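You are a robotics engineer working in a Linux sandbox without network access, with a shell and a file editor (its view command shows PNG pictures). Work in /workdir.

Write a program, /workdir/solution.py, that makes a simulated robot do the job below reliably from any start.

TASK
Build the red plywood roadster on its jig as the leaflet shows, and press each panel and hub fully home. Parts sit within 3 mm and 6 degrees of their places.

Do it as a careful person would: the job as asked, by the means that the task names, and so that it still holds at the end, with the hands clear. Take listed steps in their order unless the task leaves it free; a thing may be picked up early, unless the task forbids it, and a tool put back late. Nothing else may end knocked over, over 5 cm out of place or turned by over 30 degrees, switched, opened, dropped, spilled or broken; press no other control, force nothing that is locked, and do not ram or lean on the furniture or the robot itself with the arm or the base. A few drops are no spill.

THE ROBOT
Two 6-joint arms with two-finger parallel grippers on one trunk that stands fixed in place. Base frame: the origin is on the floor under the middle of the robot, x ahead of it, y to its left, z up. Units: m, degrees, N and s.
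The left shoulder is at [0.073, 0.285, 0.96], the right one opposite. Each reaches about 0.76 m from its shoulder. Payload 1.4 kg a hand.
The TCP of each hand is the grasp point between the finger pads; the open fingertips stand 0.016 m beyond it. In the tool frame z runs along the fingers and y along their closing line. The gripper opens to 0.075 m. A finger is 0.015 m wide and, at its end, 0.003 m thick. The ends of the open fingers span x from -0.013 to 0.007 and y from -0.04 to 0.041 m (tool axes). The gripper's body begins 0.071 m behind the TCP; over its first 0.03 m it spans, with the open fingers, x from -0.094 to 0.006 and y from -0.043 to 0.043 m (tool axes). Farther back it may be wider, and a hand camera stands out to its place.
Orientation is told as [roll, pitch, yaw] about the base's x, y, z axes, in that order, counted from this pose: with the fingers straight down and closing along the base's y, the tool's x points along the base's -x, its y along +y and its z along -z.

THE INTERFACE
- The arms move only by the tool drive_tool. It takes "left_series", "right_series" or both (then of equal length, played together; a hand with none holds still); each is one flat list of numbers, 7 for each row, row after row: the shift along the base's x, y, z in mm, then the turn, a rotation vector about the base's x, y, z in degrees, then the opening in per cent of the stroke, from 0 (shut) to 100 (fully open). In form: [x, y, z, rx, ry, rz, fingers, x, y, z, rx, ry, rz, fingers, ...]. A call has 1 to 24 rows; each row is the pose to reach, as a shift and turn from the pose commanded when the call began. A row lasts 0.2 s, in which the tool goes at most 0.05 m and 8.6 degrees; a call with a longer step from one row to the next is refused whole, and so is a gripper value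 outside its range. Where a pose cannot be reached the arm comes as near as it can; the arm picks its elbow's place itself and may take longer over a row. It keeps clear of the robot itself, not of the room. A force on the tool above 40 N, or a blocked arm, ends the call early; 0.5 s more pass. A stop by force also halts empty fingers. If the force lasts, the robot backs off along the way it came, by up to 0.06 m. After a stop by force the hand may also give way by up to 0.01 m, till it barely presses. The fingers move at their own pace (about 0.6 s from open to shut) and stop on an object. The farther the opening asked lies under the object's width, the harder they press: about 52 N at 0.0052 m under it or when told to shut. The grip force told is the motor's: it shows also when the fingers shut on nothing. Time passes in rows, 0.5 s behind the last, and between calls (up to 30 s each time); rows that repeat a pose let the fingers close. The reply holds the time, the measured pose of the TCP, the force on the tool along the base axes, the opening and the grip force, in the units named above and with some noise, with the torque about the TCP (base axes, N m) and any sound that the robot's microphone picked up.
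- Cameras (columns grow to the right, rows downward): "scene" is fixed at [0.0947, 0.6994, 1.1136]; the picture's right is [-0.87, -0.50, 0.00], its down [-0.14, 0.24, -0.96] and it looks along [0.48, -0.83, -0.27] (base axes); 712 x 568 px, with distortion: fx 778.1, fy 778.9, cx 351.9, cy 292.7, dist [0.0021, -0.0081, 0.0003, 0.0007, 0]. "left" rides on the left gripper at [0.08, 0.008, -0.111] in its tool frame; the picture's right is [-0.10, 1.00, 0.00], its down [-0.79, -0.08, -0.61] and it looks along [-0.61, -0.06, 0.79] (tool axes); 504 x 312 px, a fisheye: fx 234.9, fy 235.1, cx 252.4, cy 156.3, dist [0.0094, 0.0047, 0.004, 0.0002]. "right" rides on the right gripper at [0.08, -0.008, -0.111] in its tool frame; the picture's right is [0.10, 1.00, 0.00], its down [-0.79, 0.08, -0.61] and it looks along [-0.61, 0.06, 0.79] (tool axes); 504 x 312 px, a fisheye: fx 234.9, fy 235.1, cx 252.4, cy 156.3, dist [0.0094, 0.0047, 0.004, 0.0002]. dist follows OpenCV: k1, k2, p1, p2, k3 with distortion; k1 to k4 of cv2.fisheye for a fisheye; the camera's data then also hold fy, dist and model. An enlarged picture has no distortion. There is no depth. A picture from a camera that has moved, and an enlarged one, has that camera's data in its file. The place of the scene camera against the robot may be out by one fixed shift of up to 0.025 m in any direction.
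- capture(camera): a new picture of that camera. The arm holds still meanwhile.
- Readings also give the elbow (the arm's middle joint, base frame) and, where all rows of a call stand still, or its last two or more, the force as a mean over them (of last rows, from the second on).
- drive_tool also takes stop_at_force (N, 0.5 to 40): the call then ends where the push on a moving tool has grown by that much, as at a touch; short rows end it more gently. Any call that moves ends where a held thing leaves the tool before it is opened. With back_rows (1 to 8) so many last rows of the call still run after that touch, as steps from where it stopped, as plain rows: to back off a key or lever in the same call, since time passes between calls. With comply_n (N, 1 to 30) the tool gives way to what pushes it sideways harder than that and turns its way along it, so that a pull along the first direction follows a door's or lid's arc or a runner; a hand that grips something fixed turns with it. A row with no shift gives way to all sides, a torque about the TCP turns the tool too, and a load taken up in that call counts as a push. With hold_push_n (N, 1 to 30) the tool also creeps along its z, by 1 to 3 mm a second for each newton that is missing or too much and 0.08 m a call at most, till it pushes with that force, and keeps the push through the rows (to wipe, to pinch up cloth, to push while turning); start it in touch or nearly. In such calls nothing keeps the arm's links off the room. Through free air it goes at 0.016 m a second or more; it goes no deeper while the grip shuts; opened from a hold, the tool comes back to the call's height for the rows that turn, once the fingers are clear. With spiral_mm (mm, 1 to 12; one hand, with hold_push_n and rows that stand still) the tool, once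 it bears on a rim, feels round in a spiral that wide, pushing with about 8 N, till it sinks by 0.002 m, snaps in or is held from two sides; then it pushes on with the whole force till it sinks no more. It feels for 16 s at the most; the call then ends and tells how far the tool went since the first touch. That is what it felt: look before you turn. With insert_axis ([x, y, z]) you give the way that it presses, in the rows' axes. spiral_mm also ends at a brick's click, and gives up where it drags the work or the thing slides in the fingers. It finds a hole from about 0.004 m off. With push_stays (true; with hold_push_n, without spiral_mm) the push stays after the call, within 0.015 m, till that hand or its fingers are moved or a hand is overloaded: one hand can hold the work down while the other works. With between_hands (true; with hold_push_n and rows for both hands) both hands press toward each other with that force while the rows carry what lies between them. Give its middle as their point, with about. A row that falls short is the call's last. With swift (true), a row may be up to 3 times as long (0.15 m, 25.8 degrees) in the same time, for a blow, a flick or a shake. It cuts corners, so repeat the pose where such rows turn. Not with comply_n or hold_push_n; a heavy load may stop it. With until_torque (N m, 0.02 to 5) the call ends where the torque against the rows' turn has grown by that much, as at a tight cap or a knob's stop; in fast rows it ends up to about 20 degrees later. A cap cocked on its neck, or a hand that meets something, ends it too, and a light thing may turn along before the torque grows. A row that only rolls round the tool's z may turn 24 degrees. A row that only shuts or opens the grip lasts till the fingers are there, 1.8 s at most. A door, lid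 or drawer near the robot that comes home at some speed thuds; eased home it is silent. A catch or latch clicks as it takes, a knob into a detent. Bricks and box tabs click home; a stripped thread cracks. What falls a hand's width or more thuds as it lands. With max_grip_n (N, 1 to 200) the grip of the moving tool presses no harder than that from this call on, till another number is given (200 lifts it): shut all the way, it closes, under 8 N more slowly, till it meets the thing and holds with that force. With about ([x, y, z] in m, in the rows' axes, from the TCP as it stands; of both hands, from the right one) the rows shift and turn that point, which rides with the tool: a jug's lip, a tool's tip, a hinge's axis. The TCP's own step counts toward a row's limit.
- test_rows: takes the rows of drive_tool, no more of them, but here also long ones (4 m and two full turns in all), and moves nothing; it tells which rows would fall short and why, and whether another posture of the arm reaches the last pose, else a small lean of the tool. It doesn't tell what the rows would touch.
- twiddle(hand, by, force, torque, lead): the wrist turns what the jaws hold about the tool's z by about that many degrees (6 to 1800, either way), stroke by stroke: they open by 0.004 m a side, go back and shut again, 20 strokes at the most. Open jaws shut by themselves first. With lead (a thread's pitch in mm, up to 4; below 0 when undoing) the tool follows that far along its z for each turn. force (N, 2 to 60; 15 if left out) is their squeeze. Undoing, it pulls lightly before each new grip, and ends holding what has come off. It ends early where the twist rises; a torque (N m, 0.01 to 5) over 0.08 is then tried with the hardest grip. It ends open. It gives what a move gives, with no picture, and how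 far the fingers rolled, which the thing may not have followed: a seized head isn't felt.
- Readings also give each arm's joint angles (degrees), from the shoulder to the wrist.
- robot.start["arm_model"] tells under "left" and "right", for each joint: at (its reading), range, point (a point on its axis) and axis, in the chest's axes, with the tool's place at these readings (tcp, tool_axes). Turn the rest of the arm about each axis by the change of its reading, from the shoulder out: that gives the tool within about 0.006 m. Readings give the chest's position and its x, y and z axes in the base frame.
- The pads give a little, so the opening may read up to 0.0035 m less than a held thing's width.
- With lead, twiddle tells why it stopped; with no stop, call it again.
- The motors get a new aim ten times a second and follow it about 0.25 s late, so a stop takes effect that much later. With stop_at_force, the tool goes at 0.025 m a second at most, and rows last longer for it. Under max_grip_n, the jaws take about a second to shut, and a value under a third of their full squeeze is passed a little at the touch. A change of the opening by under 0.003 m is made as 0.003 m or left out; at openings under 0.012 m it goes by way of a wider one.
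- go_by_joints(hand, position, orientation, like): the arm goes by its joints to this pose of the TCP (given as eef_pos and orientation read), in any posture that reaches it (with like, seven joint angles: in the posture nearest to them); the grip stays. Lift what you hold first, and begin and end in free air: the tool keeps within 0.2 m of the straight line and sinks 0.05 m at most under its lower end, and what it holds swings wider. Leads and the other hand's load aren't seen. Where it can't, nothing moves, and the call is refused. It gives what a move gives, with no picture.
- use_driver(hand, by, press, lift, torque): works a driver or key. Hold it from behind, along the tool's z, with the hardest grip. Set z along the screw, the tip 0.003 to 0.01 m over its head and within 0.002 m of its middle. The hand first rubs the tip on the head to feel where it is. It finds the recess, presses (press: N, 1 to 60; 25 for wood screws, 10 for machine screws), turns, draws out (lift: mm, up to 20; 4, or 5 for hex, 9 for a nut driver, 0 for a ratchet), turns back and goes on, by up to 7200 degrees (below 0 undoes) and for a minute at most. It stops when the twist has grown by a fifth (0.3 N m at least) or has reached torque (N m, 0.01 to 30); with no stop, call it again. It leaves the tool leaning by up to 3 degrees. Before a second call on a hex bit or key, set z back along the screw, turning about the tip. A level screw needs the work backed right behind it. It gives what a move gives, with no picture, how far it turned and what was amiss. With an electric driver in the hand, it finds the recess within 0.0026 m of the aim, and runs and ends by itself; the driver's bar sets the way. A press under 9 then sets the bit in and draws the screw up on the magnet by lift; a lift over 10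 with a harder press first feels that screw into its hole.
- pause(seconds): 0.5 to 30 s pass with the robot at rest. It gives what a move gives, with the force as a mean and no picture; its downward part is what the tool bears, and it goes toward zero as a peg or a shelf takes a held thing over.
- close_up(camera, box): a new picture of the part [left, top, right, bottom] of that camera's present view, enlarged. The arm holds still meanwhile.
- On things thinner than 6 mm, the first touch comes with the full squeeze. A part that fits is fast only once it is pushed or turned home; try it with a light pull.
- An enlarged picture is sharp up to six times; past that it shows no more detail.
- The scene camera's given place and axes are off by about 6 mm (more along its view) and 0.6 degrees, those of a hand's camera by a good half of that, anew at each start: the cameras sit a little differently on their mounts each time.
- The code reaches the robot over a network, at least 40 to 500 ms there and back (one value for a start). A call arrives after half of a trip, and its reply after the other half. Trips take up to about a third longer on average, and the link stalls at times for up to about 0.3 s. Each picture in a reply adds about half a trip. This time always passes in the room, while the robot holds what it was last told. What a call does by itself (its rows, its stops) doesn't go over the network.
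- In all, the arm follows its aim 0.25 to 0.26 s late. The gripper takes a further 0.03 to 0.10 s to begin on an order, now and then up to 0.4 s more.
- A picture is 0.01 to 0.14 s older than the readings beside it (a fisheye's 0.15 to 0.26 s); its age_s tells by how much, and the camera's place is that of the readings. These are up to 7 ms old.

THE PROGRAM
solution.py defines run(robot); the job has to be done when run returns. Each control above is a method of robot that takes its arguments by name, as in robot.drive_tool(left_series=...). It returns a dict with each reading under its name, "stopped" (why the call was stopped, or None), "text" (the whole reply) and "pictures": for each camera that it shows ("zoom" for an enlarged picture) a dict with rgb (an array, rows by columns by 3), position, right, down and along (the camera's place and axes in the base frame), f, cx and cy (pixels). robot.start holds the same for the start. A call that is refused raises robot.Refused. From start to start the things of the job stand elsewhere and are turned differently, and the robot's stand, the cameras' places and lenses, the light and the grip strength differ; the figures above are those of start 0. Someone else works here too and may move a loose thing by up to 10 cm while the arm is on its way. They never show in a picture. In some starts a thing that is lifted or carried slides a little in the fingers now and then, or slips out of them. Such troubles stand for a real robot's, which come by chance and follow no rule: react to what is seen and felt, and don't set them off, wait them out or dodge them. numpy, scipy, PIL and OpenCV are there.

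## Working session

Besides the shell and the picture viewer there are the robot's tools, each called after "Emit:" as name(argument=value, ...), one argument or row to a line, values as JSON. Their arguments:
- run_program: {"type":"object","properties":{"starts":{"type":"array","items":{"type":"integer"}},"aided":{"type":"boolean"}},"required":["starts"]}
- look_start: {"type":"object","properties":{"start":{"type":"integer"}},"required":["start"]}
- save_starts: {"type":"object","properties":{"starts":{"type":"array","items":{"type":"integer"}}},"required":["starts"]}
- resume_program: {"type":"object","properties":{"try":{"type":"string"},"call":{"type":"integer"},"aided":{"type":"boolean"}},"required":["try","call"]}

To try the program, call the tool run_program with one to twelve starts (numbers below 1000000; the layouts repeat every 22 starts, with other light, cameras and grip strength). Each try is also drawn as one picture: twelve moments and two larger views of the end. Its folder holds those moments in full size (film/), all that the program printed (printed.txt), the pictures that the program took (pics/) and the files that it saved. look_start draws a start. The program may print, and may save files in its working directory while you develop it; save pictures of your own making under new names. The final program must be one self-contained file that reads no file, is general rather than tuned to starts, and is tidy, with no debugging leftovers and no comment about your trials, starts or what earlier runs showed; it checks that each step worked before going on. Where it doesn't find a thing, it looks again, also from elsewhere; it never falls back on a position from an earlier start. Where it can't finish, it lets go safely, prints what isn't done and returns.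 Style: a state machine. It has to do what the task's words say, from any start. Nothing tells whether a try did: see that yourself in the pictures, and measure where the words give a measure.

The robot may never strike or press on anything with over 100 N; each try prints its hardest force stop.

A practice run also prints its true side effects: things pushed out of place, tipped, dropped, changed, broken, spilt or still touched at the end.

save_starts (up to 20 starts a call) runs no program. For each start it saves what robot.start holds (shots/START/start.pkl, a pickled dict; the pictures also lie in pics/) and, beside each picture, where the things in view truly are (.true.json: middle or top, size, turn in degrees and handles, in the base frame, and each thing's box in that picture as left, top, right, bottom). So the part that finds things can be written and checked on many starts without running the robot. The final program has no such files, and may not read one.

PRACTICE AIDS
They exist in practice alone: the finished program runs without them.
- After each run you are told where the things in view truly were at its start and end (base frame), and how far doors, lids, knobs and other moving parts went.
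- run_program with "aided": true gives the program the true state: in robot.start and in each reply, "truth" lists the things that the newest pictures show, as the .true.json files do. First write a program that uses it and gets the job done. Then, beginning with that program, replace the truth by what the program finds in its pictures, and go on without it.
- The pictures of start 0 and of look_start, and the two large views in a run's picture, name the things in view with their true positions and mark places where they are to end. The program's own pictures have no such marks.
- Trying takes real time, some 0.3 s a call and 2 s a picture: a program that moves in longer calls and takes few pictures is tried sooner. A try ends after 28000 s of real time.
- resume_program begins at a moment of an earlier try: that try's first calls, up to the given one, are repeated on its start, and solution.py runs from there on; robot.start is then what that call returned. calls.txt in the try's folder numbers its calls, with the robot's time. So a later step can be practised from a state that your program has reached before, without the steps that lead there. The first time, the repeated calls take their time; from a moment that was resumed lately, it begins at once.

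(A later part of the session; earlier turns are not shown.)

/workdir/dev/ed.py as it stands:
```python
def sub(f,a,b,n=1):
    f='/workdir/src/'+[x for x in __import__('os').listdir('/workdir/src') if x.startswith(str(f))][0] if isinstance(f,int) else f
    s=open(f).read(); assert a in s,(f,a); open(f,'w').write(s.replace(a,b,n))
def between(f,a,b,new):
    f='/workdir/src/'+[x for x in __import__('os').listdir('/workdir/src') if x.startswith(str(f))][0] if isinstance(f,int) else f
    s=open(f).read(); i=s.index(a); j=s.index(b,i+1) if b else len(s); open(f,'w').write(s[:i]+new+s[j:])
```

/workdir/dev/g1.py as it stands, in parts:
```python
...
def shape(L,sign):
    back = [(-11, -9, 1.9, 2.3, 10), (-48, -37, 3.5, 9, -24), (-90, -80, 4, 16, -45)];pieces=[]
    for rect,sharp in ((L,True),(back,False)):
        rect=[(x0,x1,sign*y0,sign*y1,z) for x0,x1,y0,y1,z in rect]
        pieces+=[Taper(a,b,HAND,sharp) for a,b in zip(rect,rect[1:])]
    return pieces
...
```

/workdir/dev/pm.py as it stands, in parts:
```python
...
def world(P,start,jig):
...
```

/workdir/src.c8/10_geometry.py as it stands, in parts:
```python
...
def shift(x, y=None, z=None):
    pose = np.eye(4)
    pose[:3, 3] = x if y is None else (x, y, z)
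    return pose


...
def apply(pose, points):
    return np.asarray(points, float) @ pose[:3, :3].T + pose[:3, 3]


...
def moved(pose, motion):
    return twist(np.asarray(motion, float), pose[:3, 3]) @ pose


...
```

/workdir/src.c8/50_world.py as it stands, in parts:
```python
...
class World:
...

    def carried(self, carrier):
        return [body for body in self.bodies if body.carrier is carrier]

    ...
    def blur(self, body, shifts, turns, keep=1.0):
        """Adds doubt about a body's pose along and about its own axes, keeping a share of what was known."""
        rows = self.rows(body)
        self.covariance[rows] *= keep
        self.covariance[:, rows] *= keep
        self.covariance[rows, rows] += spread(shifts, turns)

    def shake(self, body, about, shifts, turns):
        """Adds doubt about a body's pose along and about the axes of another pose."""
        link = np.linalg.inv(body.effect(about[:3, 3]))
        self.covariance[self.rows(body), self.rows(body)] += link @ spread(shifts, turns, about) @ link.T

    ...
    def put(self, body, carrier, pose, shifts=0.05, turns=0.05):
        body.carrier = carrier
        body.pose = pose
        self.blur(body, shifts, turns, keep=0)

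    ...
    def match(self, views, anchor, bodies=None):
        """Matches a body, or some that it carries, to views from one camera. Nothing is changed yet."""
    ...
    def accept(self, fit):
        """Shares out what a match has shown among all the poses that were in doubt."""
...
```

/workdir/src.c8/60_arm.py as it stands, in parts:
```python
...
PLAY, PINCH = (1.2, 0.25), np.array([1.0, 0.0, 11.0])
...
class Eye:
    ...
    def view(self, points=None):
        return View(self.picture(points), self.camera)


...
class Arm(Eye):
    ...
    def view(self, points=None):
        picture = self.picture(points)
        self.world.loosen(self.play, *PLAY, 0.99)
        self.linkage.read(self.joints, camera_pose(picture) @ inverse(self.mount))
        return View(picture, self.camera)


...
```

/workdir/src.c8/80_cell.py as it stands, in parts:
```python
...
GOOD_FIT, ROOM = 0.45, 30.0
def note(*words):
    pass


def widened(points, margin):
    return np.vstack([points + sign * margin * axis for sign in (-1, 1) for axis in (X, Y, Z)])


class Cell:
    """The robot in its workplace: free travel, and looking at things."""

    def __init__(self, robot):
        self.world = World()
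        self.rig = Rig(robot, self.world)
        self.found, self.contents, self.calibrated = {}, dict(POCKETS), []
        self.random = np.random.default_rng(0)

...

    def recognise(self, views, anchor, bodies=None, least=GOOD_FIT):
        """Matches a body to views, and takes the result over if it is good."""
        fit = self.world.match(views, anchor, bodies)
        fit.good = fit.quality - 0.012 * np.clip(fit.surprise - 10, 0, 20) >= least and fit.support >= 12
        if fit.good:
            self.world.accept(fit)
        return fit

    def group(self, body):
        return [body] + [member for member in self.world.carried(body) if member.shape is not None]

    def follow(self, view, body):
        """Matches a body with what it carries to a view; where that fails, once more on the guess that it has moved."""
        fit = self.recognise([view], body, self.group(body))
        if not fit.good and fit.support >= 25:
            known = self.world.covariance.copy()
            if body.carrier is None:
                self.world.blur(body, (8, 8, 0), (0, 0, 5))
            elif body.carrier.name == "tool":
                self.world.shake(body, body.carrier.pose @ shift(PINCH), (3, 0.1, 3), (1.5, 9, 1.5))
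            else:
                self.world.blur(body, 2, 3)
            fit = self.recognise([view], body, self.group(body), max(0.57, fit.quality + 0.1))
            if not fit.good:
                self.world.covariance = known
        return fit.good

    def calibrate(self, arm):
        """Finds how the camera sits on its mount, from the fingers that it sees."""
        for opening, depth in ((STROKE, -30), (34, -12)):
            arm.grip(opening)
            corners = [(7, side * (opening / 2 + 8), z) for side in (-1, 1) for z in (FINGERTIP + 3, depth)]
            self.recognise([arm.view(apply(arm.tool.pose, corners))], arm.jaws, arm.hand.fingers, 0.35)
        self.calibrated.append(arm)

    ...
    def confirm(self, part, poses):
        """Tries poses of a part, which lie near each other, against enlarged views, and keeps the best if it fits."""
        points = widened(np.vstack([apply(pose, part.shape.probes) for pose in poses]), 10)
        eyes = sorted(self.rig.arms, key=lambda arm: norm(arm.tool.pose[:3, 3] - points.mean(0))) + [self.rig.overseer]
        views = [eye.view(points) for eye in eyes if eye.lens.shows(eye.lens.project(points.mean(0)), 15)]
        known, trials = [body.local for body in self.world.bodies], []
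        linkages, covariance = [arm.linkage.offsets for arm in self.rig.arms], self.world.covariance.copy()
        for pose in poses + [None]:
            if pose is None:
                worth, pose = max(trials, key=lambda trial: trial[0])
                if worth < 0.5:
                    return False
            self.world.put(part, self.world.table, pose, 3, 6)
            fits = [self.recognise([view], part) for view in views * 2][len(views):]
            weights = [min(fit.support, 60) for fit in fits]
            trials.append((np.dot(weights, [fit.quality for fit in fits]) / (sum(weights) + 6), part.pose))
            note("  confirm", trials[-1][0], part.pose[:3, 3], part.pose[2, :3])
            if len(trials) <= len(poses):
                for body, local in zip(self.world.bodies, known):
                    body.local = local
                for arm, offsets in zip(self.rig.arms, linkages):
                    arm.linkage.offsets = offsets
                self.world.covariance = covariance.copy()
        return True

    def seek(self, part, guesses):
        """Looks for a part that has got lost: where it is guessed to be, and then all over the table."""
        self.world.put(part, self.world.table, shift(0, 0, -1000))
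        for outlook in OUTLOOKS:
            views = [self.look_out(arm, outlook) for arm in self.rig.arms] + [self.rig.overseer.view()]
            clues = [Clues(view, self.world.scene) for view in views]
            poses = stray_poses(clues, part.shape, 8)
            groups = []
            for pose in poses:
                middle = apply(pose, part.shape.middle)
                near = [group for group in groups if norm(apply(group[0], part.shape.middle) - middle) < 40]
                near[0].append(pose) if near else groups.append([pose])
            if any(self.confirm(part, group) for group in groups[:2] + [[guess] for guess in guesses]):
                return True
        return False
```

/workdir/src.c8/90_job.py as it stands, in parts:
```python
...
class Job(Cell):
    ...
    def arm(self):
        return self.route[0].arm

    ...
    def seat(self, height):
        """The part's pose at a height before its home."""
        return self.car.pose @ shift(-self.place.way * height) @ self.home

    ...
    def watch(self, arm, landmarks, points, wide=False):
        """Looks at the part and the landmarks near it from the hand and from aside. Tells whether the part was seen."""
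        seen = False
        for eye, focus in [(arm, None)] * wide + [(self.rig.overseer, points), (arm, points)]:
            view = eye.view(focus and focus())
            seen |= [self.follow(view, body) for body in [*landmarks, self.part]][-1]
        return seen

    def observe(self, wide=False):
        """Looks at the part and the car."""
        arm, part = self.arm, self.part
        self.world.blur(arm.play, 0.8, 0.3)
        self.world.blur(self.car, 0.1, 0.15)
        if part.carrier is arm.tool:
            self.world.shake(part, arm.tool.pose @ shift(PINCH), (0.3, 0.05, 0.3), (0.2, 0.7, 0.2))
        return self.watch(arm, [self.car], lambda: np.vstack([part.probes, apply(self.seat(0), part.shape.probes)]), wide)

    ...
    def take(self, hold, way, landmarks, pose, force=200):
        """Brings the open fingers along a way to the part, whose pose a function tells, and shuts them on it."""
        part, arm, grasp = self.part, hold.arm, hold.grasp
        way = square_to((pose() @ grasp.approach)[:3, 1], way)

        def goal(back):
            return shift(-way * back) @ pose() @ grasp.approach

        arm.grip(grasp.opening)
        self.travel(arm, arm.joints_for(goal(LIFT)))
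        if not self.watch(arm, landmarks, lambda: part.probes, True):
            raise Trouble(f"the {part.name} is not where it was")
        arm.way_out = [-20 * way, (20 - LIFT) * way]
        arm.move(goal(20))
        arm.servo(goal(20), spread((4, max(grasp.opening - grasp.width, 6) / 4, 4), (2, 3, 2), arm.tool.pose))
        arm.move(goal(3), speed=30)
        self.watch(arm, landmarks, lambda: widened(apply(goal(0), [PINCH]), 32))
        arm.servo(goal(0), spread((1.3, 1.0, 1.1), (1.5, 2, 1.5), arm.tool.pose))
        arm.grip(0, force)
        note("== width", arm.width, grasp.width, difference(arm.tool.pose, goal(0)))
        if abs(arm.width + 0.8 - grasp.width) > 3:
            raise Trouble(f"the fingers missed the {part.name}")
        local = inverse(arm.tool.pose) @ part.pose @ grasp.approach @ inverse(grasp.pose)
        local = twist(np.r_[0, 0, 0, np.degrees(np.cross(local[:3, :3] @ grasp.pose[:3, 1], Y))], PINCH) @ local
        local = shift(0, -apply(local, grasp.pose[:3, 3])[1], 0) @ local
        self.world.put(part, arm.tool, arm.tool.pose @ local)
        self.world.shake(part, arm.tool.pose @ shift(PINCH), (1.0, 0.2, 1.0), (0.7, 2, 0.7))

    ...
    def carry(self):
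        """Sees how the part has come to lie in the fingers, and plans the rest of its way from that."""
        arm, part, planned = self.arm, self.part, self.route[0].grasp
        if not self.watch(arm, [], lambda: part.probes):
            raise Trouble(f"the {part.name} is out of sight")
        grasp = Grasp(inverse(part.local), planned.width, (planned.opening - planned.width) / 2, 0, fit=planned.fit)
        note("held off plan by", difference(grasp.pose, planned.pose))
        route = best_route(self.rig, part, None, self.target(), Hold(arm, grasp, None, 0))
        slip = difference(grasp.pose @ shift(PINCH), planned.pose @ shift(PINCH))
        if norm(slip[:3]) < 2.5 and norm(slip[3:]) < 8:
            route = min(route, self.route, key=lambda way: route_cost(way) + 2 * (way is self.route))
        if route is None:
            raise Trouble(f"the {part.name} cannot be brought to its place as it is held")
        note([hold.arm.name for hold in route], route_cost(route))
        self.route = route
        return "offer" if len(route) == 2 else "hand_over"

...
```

```bash
cd /workdir; for r in 7 16; do grep -v "  see\|travel\|STATE" runs/034_start$r/log.txt | sed -n '/== rear left hub/,$p' | grep "touched\|push.*True\|final\|gate end"| cut -c1-150 | sed 's/ [0-9]*s\]/]/; s/  */ /g' | head -$((r==7?40:4)); done; sed -n '/== rear left hub/,$p' runs/034_start3/log.txt | sed 's/ [0-9]*s\]/]/; s/  */ /g' | grep -v "see chassis\|wheel rack" | sed -n '14,62p' | cut -c1-120
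```

```text
[1047] gate end [-0.1 2.7 -0.4 -2.1 0.2 -0.4] [-0.49 3.23 -0.49]
[1054] == final rear left hub True False [ -0.3 4.4 -0.3 -12.9 0.5 -1.4]
[1074] == touched [ 0. 4.3 -0.3 -11.8 -1.1 0.4] [ 0.28 1.38 -2.75 1.54 0.38 4.45]
[1093] == final rear left hub True False [ 0.1 4.1 -0.3 -11.9 -0.7 0.3]
[1111] == touched [ 0.5 4.3 -0.7 -9.8 -0.1 -2.1] [-0.05 -2.19 -0.21 1.33 0.01 3.03]
[1133] == final rear left hub True False [ 0. 3.7 -0.2 -9.8 2.7 0.1]
[1153] == touched [-0.2 1.1 0.4 0.1 0. 0.1] [0.04 1.19 0.35 0.65 0.19 0.03]
[1157] == push 20 True [-0.2 -0.4 -0.8 -0.8 0.6 -0.1] 24.30
[1167] == final rear left hub True True [-0. 0. 0.1 0.1 -0. 0.1]
[1261] gate end [-0.1 -1.9 -0.5 2.5 0. 1.1] [-0.86 -1.84 -0.37]
[1268] == final rear right hub True False [ 0.1 -4.5 -0.5 2. 0.1 0.9]
[1286] == touched [ 0.2 -2.2 -0.8 2.9 0.3 0.6] [-0.35 -0.32 0.87 -0.41 -0.15 -0.49]
[1292] == push 26 True [ 0.9 0.2 -2.3 3. 0.7 0.7] 24.30
[1302] == final rear right hub True True [ 0. -0. -0.1 -0.1 -0. -0. ]
[1350] gate end [-0.5 0.9 -0.2 -1.5 0.9 -0.6] [ 0.91 3.7 -0.39]
[1357] == final front left hub True False [-0.7 3.8 -0.6 -8.4 -0.1 2.8]
[1375] == touched [ 0.4 0. -0.2 0. -0.7 0.9] [ 0.21 -2.36 -0.95 1.16 0.63 3.06]
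[1379] == push 20 True [-0.3 -1.2 -1.2 -0. -0.5 1.2] 24.50
[1389] == final front left hub True True [ 0. 0. -0. -0. -0. 0.]
[1438] gate end [-0.2 -2.4 0.1 0.6 -0.4 0.2] [-1.14 -2.44 -0.18]
[1445] == final front right hub True False [ 0.1 -3.7 -0.4 1.3 0. 1.4]
[1464] == touched [ 0.4 -1. 0.1 -0.8 -0.1 -0.8] [ 0.14 1.26 0.45 -0.23 0.15 -1.16]
[1482] == final front right hub True False [ 0. -3.6 0.3 -0.2 0.1 1.3]
[1498] == touched [ 0.3 -1.6 0.4 -0.3 0.8 -0.7] [ 0.29 -0.24 0.19 0.6 0.61 -0.65]
[1506] == push 32 True [-1. 0.1 -1.3 -0.1 1.1 -0.8] 24.50
[1516] == final front right hub True True [ 0.2 -0. 0. -0. 0. 0. ]
[986] gate end [-0.1 2.6 0.1 -2.4 0.4 -0.2] [-0.97 1.32 0.1 ]
[993] == final rear left hub True False [-0.2 5.2 -0.1 -2.5 1.9 -0.4]
[1011] == touched [ 0. 0.8 0.1 0.7 -0.4 2.2] [-0.37 -0.36 -0.03 0.68 0.16 2.19]
[1015] == push 20 True [-1.3 -0.9 -0.9 1.1 -0.1 2. ] 24.30
[796] see hub Z q0.99 s30 m1 [-0.1 0.2 0.2 0.2 0.2 0.1]
[796] held off plan by [ 0.47 0.04 -0.27 -0.62 0.15 0.25]
[796] ['right', 'right'] 4.72
[796] STATE offer rear left hub t=1062
[796] travel right 0.00 27.10
[799] see hub F q0.90 s12 m1 [ 0.1 -0. 0.1 -0.1 -0.1 0. ]
[800] see hub S q0.89 s87 m3 [ 0.6 0.2 -0.5 -0. 0.4 0.3]
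[801] see hub Z q0.94 s26 m1 [-0. 0. -0.1 0. -0. -0.2]
[803] see hub S q0.85 s84 m3 [-0.5 1.6 1.2 0.2 0.4 0.2]
[804] see hub Z q0.62 s29 m3 [-0.1 -0. -0.1 -0.2 0.1 -0.2]
[808] servo r [-0.5 -3.6 -2.2 -0.1 -0.4 -0. ] -> [-0.7 0.3 0.2 -0.2 0.2 -0.3] n 4
[809] see hub S q0.84 s87 m5 [-0.7 2. 0.5 0.2 0.2 0.5]
[810] see hub Z q0.55 s29 m3 [-0.2 -0.1 -0.2 -0.2 0.1 -0.2]
[810] servo r [-0.5 -0.3 0.2 -0. 0. -0.4] -> [-0.5 -0.3 0.2 -0. 0. -0.4] n 0
[810] STATE insert rear left hub t=1082
[812] see hub S q0.88 s84 m2 [-0.2 1.3 0.5 0.2 0.1 0.1]
[813] see hub Z q0.55 s30 m2 [-0.1 -0.1 -0.1 -0.1 0. -0.1]
[813] gate 8.50 [ 0.8 9.2 0.1 -0.8 -0.2 0.2] [ 1.19 1.85 -0.08]
[814] swept -1.00 0.50 [-2.4 8.1 -0.7 -1.4 0.1 -0.3] [ 2.7 1.38 -0.25]
[816] see hub S q0.94 s83 m4 [-0.6 1.6 0.6 0.3 0.1 0.4]
[817] see hub Z q0.56 s29 m1 [-0.1 -0. -0.1 -0.1 0.1 -0.1]
[817] gate 8.50 [ 0. 6.1 0. -1.8 0.1 0.6] [-1.4 2.4 1.12]
[819] see hub S q0.95 s74 m2 [-0.2 0.9 0.6 0.2 0. 0.2]
[820] see hub Z q0.41 s29 m0 BAD [-0. 0. -0. -0.1 0. -0. ]
[820] see hub Z q0.57 s24 m8 [-4.9 0.3 4. -0.2 4. 1.9]
[820] gate end [-5.3 2.8 4.1 -2.3 4.3 1.7] [-1.39 1.58 1. ]
[820] STATE let_go rear left hub t=1091
[824] STATE check rear left hub t=1100
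[825] see hub F q0.67 s9 m9 BAD [-0.2 -5.4 -0.2 5.5 -0.3 -4.5]
[826] see hub S q0.15 s111 m4 BAD [ 0.1 -1.3 0.7 8. 0.9 1.4]
[826] see hub S q0.14 s111 m2 BAD [-0.6 -0.5 1.1 2.9 3.2 -5.8]
[827] see hub Z q0.65 s36 m12 [-1.9 -5.1 -0.4 6.8 -1.9 -4.2]
[827] == final rear left hub True False [-1.6 -1.1 -0.4 6.8 -1.6 -4.2]
[827] STATE regrasp rear left hub t=1100
[827] == again left 4.65
[827] travel right 0.00 23.80
[829] travel left 0.00 15.30
[831] see hub F q0.24 s41 m1 BAD [-0.6 0.3 0.3 0.2 1.1 0.3]
[831] see hub F q0.20 s44 m0 BAD [-0.2 -0.1 -1.2 -1. -1.8 0.3]
[832] see hub S q0.00 s0 m0 BAD [0. 0. 0. 0. 0. 0.]
[833] see hub Z q0.10 s89 m2 BAD [-0.1 0.1 -0.3 0.5 3.2 0.8]
[833] see hub Z q0.11 s79 m1 BAD [-1.3 1. -0.4 -0.2 -1.5 0.6]
[833] TROUBLE Setback in regrasp: the hub is not where it was
[833] STATE recover rear left hub t=1114
[833] STATE check rear left hub t=1114
[834] see hub F q0.23 s47 m5 BAD [-1.5 0. -0.5 -0.1 9.5 4.5]
[834] see hub F q0.16 s46 m2 BAD [-2.2 0.2 -0.5 -0.6 1.6 6.4]
[835] see hub S q0.00 s0 m0 BAD [0. 0. 0. 0. 0. 0.]
[836] see hub Z q0.10 s89 m1 BAD [-0.4 -0.9 -0.5 -3.9 -2.1 0.8]
```

```bash
cd /workdir; for r in 0 3 7 16 12; do echo "# $r"; awk '/STATE/{st=$4} /see .*BAD/ && st!="search" && st!="survey"{print $1, st, $0}' runs/034_start$r/log.txt | grep -v " s0 \| s[0-9] \| s1[01] " | sed 's/\[[0-9]* [0-9]*s\]  *see//; s/BAD.*//' | head -32 | tr -s ' ' | tr '\n' ';' | cut -c1-1500; echo; done
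```

```text
# 0
[57 carry side Z q0.59 s189 m78 ;[57 carry side Z q0.62 s179 m6 ;[109 carry side Z q0.48 s193 m47 ;[109 carry side Z q0.48 s192 m3 ;[174 offer wall F q0.40 s198 m1 ;[174 offer wall F q0.41 s201 m0 ;

# 3
[70 insert chassis S q0.65 s304 m41 ;[70 insert chassis S q0.69 s306 m1 ;[91 pick side rack Z q0.39 s219 m0 ;[91 pick side rack Z q0.39 s220 m0 ;[91 pick side Z q0.39 s219 m1 ;[91 pick side Z q0.39 s219 m0 ;[100 carry side Z q0.10 s190 m5 ;[100 carry side Z q0.35 s224 m19 ;[103 offer side F q0.20 s105 m10 ;[559 pick wheel Z q0.42 s103 m25 ;[559 pick wheel Z q0.45 s104 m1 ;[620 pick wheel Z q0.63 s98 m26 ;[620 pick wheel Z q0.67 s114 m5 ;[728 pick wheel rack Z q0.37 s107 m5 ;[728 pick wheel rack Z q0.40 s105 m1 ;[728 pick wheel Z q0.44 s102 m27 ;[728 pick wheel Z q0.45 s105 m0 ;[732 pick wheel rack Z q0.44 s99 m1 ;[732 pick wheel rack Z q0.44 s99 m1 ;[820 insert hub Z q0.41 s29 m0 ;[826 check hub S q0.15 s111 m4 ;[826 check hub S q0.14 s111 m2 ;[831 regrasp hub F q0.24 s41 m1 ;[831 regrasp hub F q0.20 s44 m0 ;[833 regrasp hub Z q0.10 s89 m2 ;[833 regrasp hub Z q0.11 s79 m1 ;[834 check hub F q0.23 s47 m5 ;[834 check hub F q0.16 s46 m2 ;[836 check hub Z q0.10 s89 m1 ;[836 check hub Z q0.10 s93 m5 ;

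# 7
[47 pick side Z q0.34 s41 m1 ;[47 pick side Z q0.33 s46 m0 ;[71 hand_over side S q0.36 s123 m2 ;[71 hand_over side S q0.37 s129 m0 ;[80 carry side S q0.44 s193 m0 ;[80 carry side S q0.45 s196 m0 ;[131 regrasp side Z q0.45 s173 m1 ;[131 regrasp side Z q0.39 s198 m0 ;[296 offer wall F q0.42 s167 m1 ;[296 offer wall F q0.42 s163 m0 ;[678 insert windscreen S q0.66 s258 m37 ;[682 insert windscreen S q0.42 s241 m22 ;[698 insert windscreen S q0.59 s222 m46 ;[702 insert windscreen S q0.50 s223 m36 ;[763 check windscreen F q0.31 s21 m0 ;[824 check wheel Z q0.49 s122 m16 ;[824 check wheel Z q0.52 s135 m1 ;[1347 insert chassis Z q0.44 s205 m1 ;[1347 insert chassis Z q0.43 s206 m1 ;[1350 insert chassis Z q0.42 s206 m2 ;[1350 insert chassis Z q0.42 s205 m1 ;[1357 check hub Z q0.41 s74 m4 ;[1357 check hub Z q0.44 s80 m0 ;[1430 insert chassis S q0.34 s1100 m32 ;[1435 insert hub Z q0.22 s20 m2 ;[1438 insert hub Z q0.21 s18 m0 ;

# 16
[169 hand_over side S q0.43 s319 m3 ;[169 hand_over side S q0.47 s347 m0 ;[789 pick wheel rack S q0.44 s405 m2 ;[789 pick wheel rack S q0.44 s408 m1 ;[790 pick wheel Z q0.41 s109 m14 ;[790 pick wheel Z q0.36 s99 m0 ;[793 pick wheel S q0.38 s58 m1 ;[793 pick wheel S q0.39 s49 m2 ;[794 pick wheel Z q0.43 s90 m3 ;[794 pick wheel Z q0.45 s105 m2 ;[821 insert chassis S q0.46 s762 m115 ;[826 insert wheel Z q0.43 s71 m0 ;[826 insert wheel Z q0.42 s70 m0 ;[830 let_go wheel Z q0.41 s71 m2 ;[830 let_go wheel Z q0.48 s50 m1 ;[895 pick wheel rack Z q0.40 s123 m8 ;[895 pick wheel rack Z q0.40 s123 m1 ;[895 pick wheel Z q0.40 s111 m8 ;[895 pick wheel Z q0.53 s135 m6 ;[899 pick wheel rack Z q0.43 s106 m1 ;[899 pick wheel rack Z q0.43 s103 m1 ;[899 pick wheel Z q0.43 s104 m1 ;[899 pick wheel Z q0.45 s112 m2 ;[925 insert wheel Z q0.42 s76 m1 ;[925 insert wheel Z q0.43 s73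 m1 ;[929 let_go wheel Z q0.43 s79 m1 ;[929 let_go wheel Z q0.45 s80 m0 ;[940 pick wheel rack S q0.37 s82 m0 ;[940 pick wheel rack S q0.37 s83 m0 ;[944 pick wheel rack S q0.50 s81 m36 ;[944 pick wheel rack S q0.52 s84 m0 ;[964 offer hub Z q0.43 s38 m1 ;

# 12
[54 carry side Z q0.45 s175 m4 ;[58 offer side S q0.12 s664 m13 ;[58 offer side S q0.17 s709 m9 ;[61 offer side S q0.23 s683 m18 ;[61 offer side S q0.18 s705 m7 ;[62 offer side Z q0.62 s99 m32 ;[62 offer side Z q0.65 s105 m1 ;[165 let_go chassis Z q0.40 s271 m17 ;[165 let_go chassis Z q0.39 s273 m1 ;[165 let_go side Z q0.60 s171 m23 ;[165 let_go side Z q0.61 s170 m0 ;[168 check chassis F q0.24 s322 m6 ;[168 check chassis F q0.26 s317 m1 ;[168 check side F q0.06 s224 m5 ;[168 check side F q0.09 s213 m7 ;[169 check chassis S q0.27 s1552 m3 ;[169 check chassis S q0.27 s1558 m0 ;[169 check side S q0.04 s648 m8 ;[169 check side S q0.10 s617 m7 ;[170 check chassis Z q0.27 s487 m5 ;[170 check chassis Z q0.25 s480 m1 ;[170 check side Z q0.06 s292 m6 ;[170 check side Z q0.10 s259 m9 ;[495 pick side F q0.04 s325 m1 ;[495 pick side F q0.11 s339 m12 ;[496 pick side S q0.02 s691 m0 ;[496 pick side S q0.03 s675 m3 ;[497 pick side Z q0.03 s524 m3 ;[497 pick side Z q0.06 s509 m6 ;[526 carry side S q0.45 s653 m4 ;[526 carry side S q0.44 s659 m1 ;[585 check chassis F q0.04 s795 m1 ;
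```

```bash
cd /workdir/dev; python3 - <<'E'
from ed import *
# world snapshots
sub(50,'''    def carried(self, carrier):''','''    def state(self):
        return [(body, dict(vars(body))) for body in self.bodies], self.covariance.copy()

    def restore(self, state):
        for body, values in state[0]:
            vars(body).update(values)
        self.covariance = state[1].copy()

    def carried(self, carrier):''')
between(80,'    def recognise(','    def calibrate','''    def recognise(self, views, anchor, bodies=None, least=GOOD_FIT):
        """Matches a body to views, and takes the result over if it is good."""
        fit = self.world.match(views, anchor, bodies)
        fit.quality -= 0.012 * np.clip(fit.surprise - 10, 0, 20)
        fit.good = fit.quality >= least and fit.support >= 12
        if fit.good:
            self.world.accept(fit)
        return fit

    def group(self, body):
        return [body] + [member for member in self.world.carried(body) if member.shape is not None]

    def follow(self, views, body):
        """Matches a body with what it carries to some views; where they speak against it, once more on the guess that
        it has moved. Tells whether it was seen."""
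        before = self.world.state()
        fits = [self.recognise([view], body, self.group(body)) for view in views]
        if verdict(fits) < 0.42 and max(fit.support for fit in fits) >= 25:
            after = self.world.state()
            self.world.restore(before)
            if body.carrier is None:
                self.world.blur(body, (8, 8, 0), (0, 0, 5))
            elif body.carrier.name == "tool":
                self.world.shake(body, body.carrier.pose @ shift(PINCH), (3, 0.1, 3), (1.5, 9, 1.5))
            else:
                self.world.blur(body, 2, 3)
            order = np.argsort([-fit.support for fit in fits])
            anew = [self.recognise([views[k]], body, self.group(body), 0.55) for k in order]
            if verdict(anew) > max(0.55, verdict(fits) + 0.15):
                return True
            self.world.restore(after)
        return verdict(fits) > 0.3 and any(fit.good for fit in fits)

''')
sub(80,'''class Cell:''','''def verdict(fits):
    """The mean quality of some matches, each counted by its support."""
    weights = np.array([min(fit.support, 300) for fit in fits])
    return weights @ [fit.quality for fit in fits] / (weights.sum() + 2)


class Cell:''')
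between(80,'        known, trials = [body.local','    def seek','''        before, trials = self.world.state(), []
        for pose in poses:
            self.world.put(part, self.world.table, pose, 3, 6)
            fits = [self.recognise([view], part) for view in views * 2][len(views):]
            trials.append((verdict(fits), self.world.state()))
            note("  confirm", trials[-1][0], part.pose[:3, 3], part.pose[2, :3])
            self.world.restore(before)
        worth, state = max(trials, key=lambda trial: trial[0])
        self.world.restore(state if worth > 0.5 else before)
        return worth > 0.5

''')
between(90,'        seen = False\n','    def observe','''        views = [arm.view()] if wide else []
        views += [self.rig.overseer.view(points), arm.view(points)]
        return [self.follow(views, body) for body in [*landmarks, self.part]][-1]

''')
sub(90,'''lambda: np.vstack([part.probes, apply(self.seat(0), part.shape.probes)]), wide)''','''np.vstack([part.probes, apply(self.seat(0), part.shape.probes)]), wide)''')
sub(90,'lambda: part.probes, True','part.probes, True')
sub(90,'lambda: widened(apply','widened(apply')
sub(90,'[], lambda: part.probes','[], part.probes',2)
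E
grep -n "lambda" ../src/90_job.py
```

```text
52:        self.home = min(self.place.poses, key=lambda home: norm(difference(self.car.pose @ home, pose)))
209:        cost, self.part, self.route = min(options, key=lambda option: option[0])
220:        self.take(self.route[0], -Z, [holder] if holder in self.found.values() else [], lambda: self.part.pose)
237:            route = min(route, self.route, key=lambda way: route_cost(way) + 2 * (way is self.route))
251:        self.take(taken, (part.pose @ taken.grasp.pose)[:3, 2], [], lambda: part.pose)
344:        self.route = [min(holds, key=lambda hold: hold.cost + 2 * self.pressers.count(hold.arm))]
347:        self.take(self.route[0], self.way if hub else -Z, [self.car], lambda: self.seat(self.height()),
366:        for arm in sorted(self.rig.arms, key=lambda arm: len(arm.load)):
```

```bash
cd /workdir; wc -l src/*; ls dev; cat build.sh
```

```text
    96 src/10_geometry.py
   248 src/20_solids.py
   140 src/30_models.py
   208 src/40_vision.py
    73 src/45_search.py
    71 src/47_stray.py
    99 src/50_world.py
    81 src/55_kinematics.py
   295 src/60_arm.py
   285 src/70_planner.py
   219 src/80_cell.py
   417 src/90_job.py
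  2232 total
P.json
a3.py
a7.py
ba.py
base0.py
base1.py
d1.py
d2.py
d3.py
d4.py
d5.py
d6.py
d7.py
d8.py
d9.py
e1.py
e10.py
e11.py
e12.py
e13.py
e14.py
e15.py
e16.py
e17.py
e2.py
e3.py
e4.py
e5.py
e6.py
e7.py
e8.py
e9.py
ed.py
f1.py
f2.py
f3.py
f4.py
f5.py
f6.py
fake.py
g1.py
ident.py
k0.py
k1.py
kin.py
layouts.pkl
lib.py
mont.py
mounts.pkl
mv.py
p1.py
p2.py
p3.py
plot.py
pm.py
r1.py
r2.py
r3.py
r4.py
r5.py
s1.py
s2.py
s3.py
sim.py
sum.sh
t1.py
t2.py
t3.py
t4.py
t5.py
t6.py
tools.py
wrap.py
#!/bin/bash
# build.sh final | build.sh "dict(ck=..., until=...)" [experiment.py]
cd /workdir
python3 - "$@" <<'PY'
import sys,glob
src='\n\n'.join(open(f).read().strip('\n')+'\n' for f in sorted(glob.glob('src/*.py')))
if sys.argv[1]!='final':
    src+='\nOPT = '+sys.argv[1]+'\n'+(open(sys.argv[2]).read() if len(sys.argv)>2 else '')+open('dev/wrap.py').read()
compile(src,'solution.py','exec');open('solution.py','w').write(src)
PY
```

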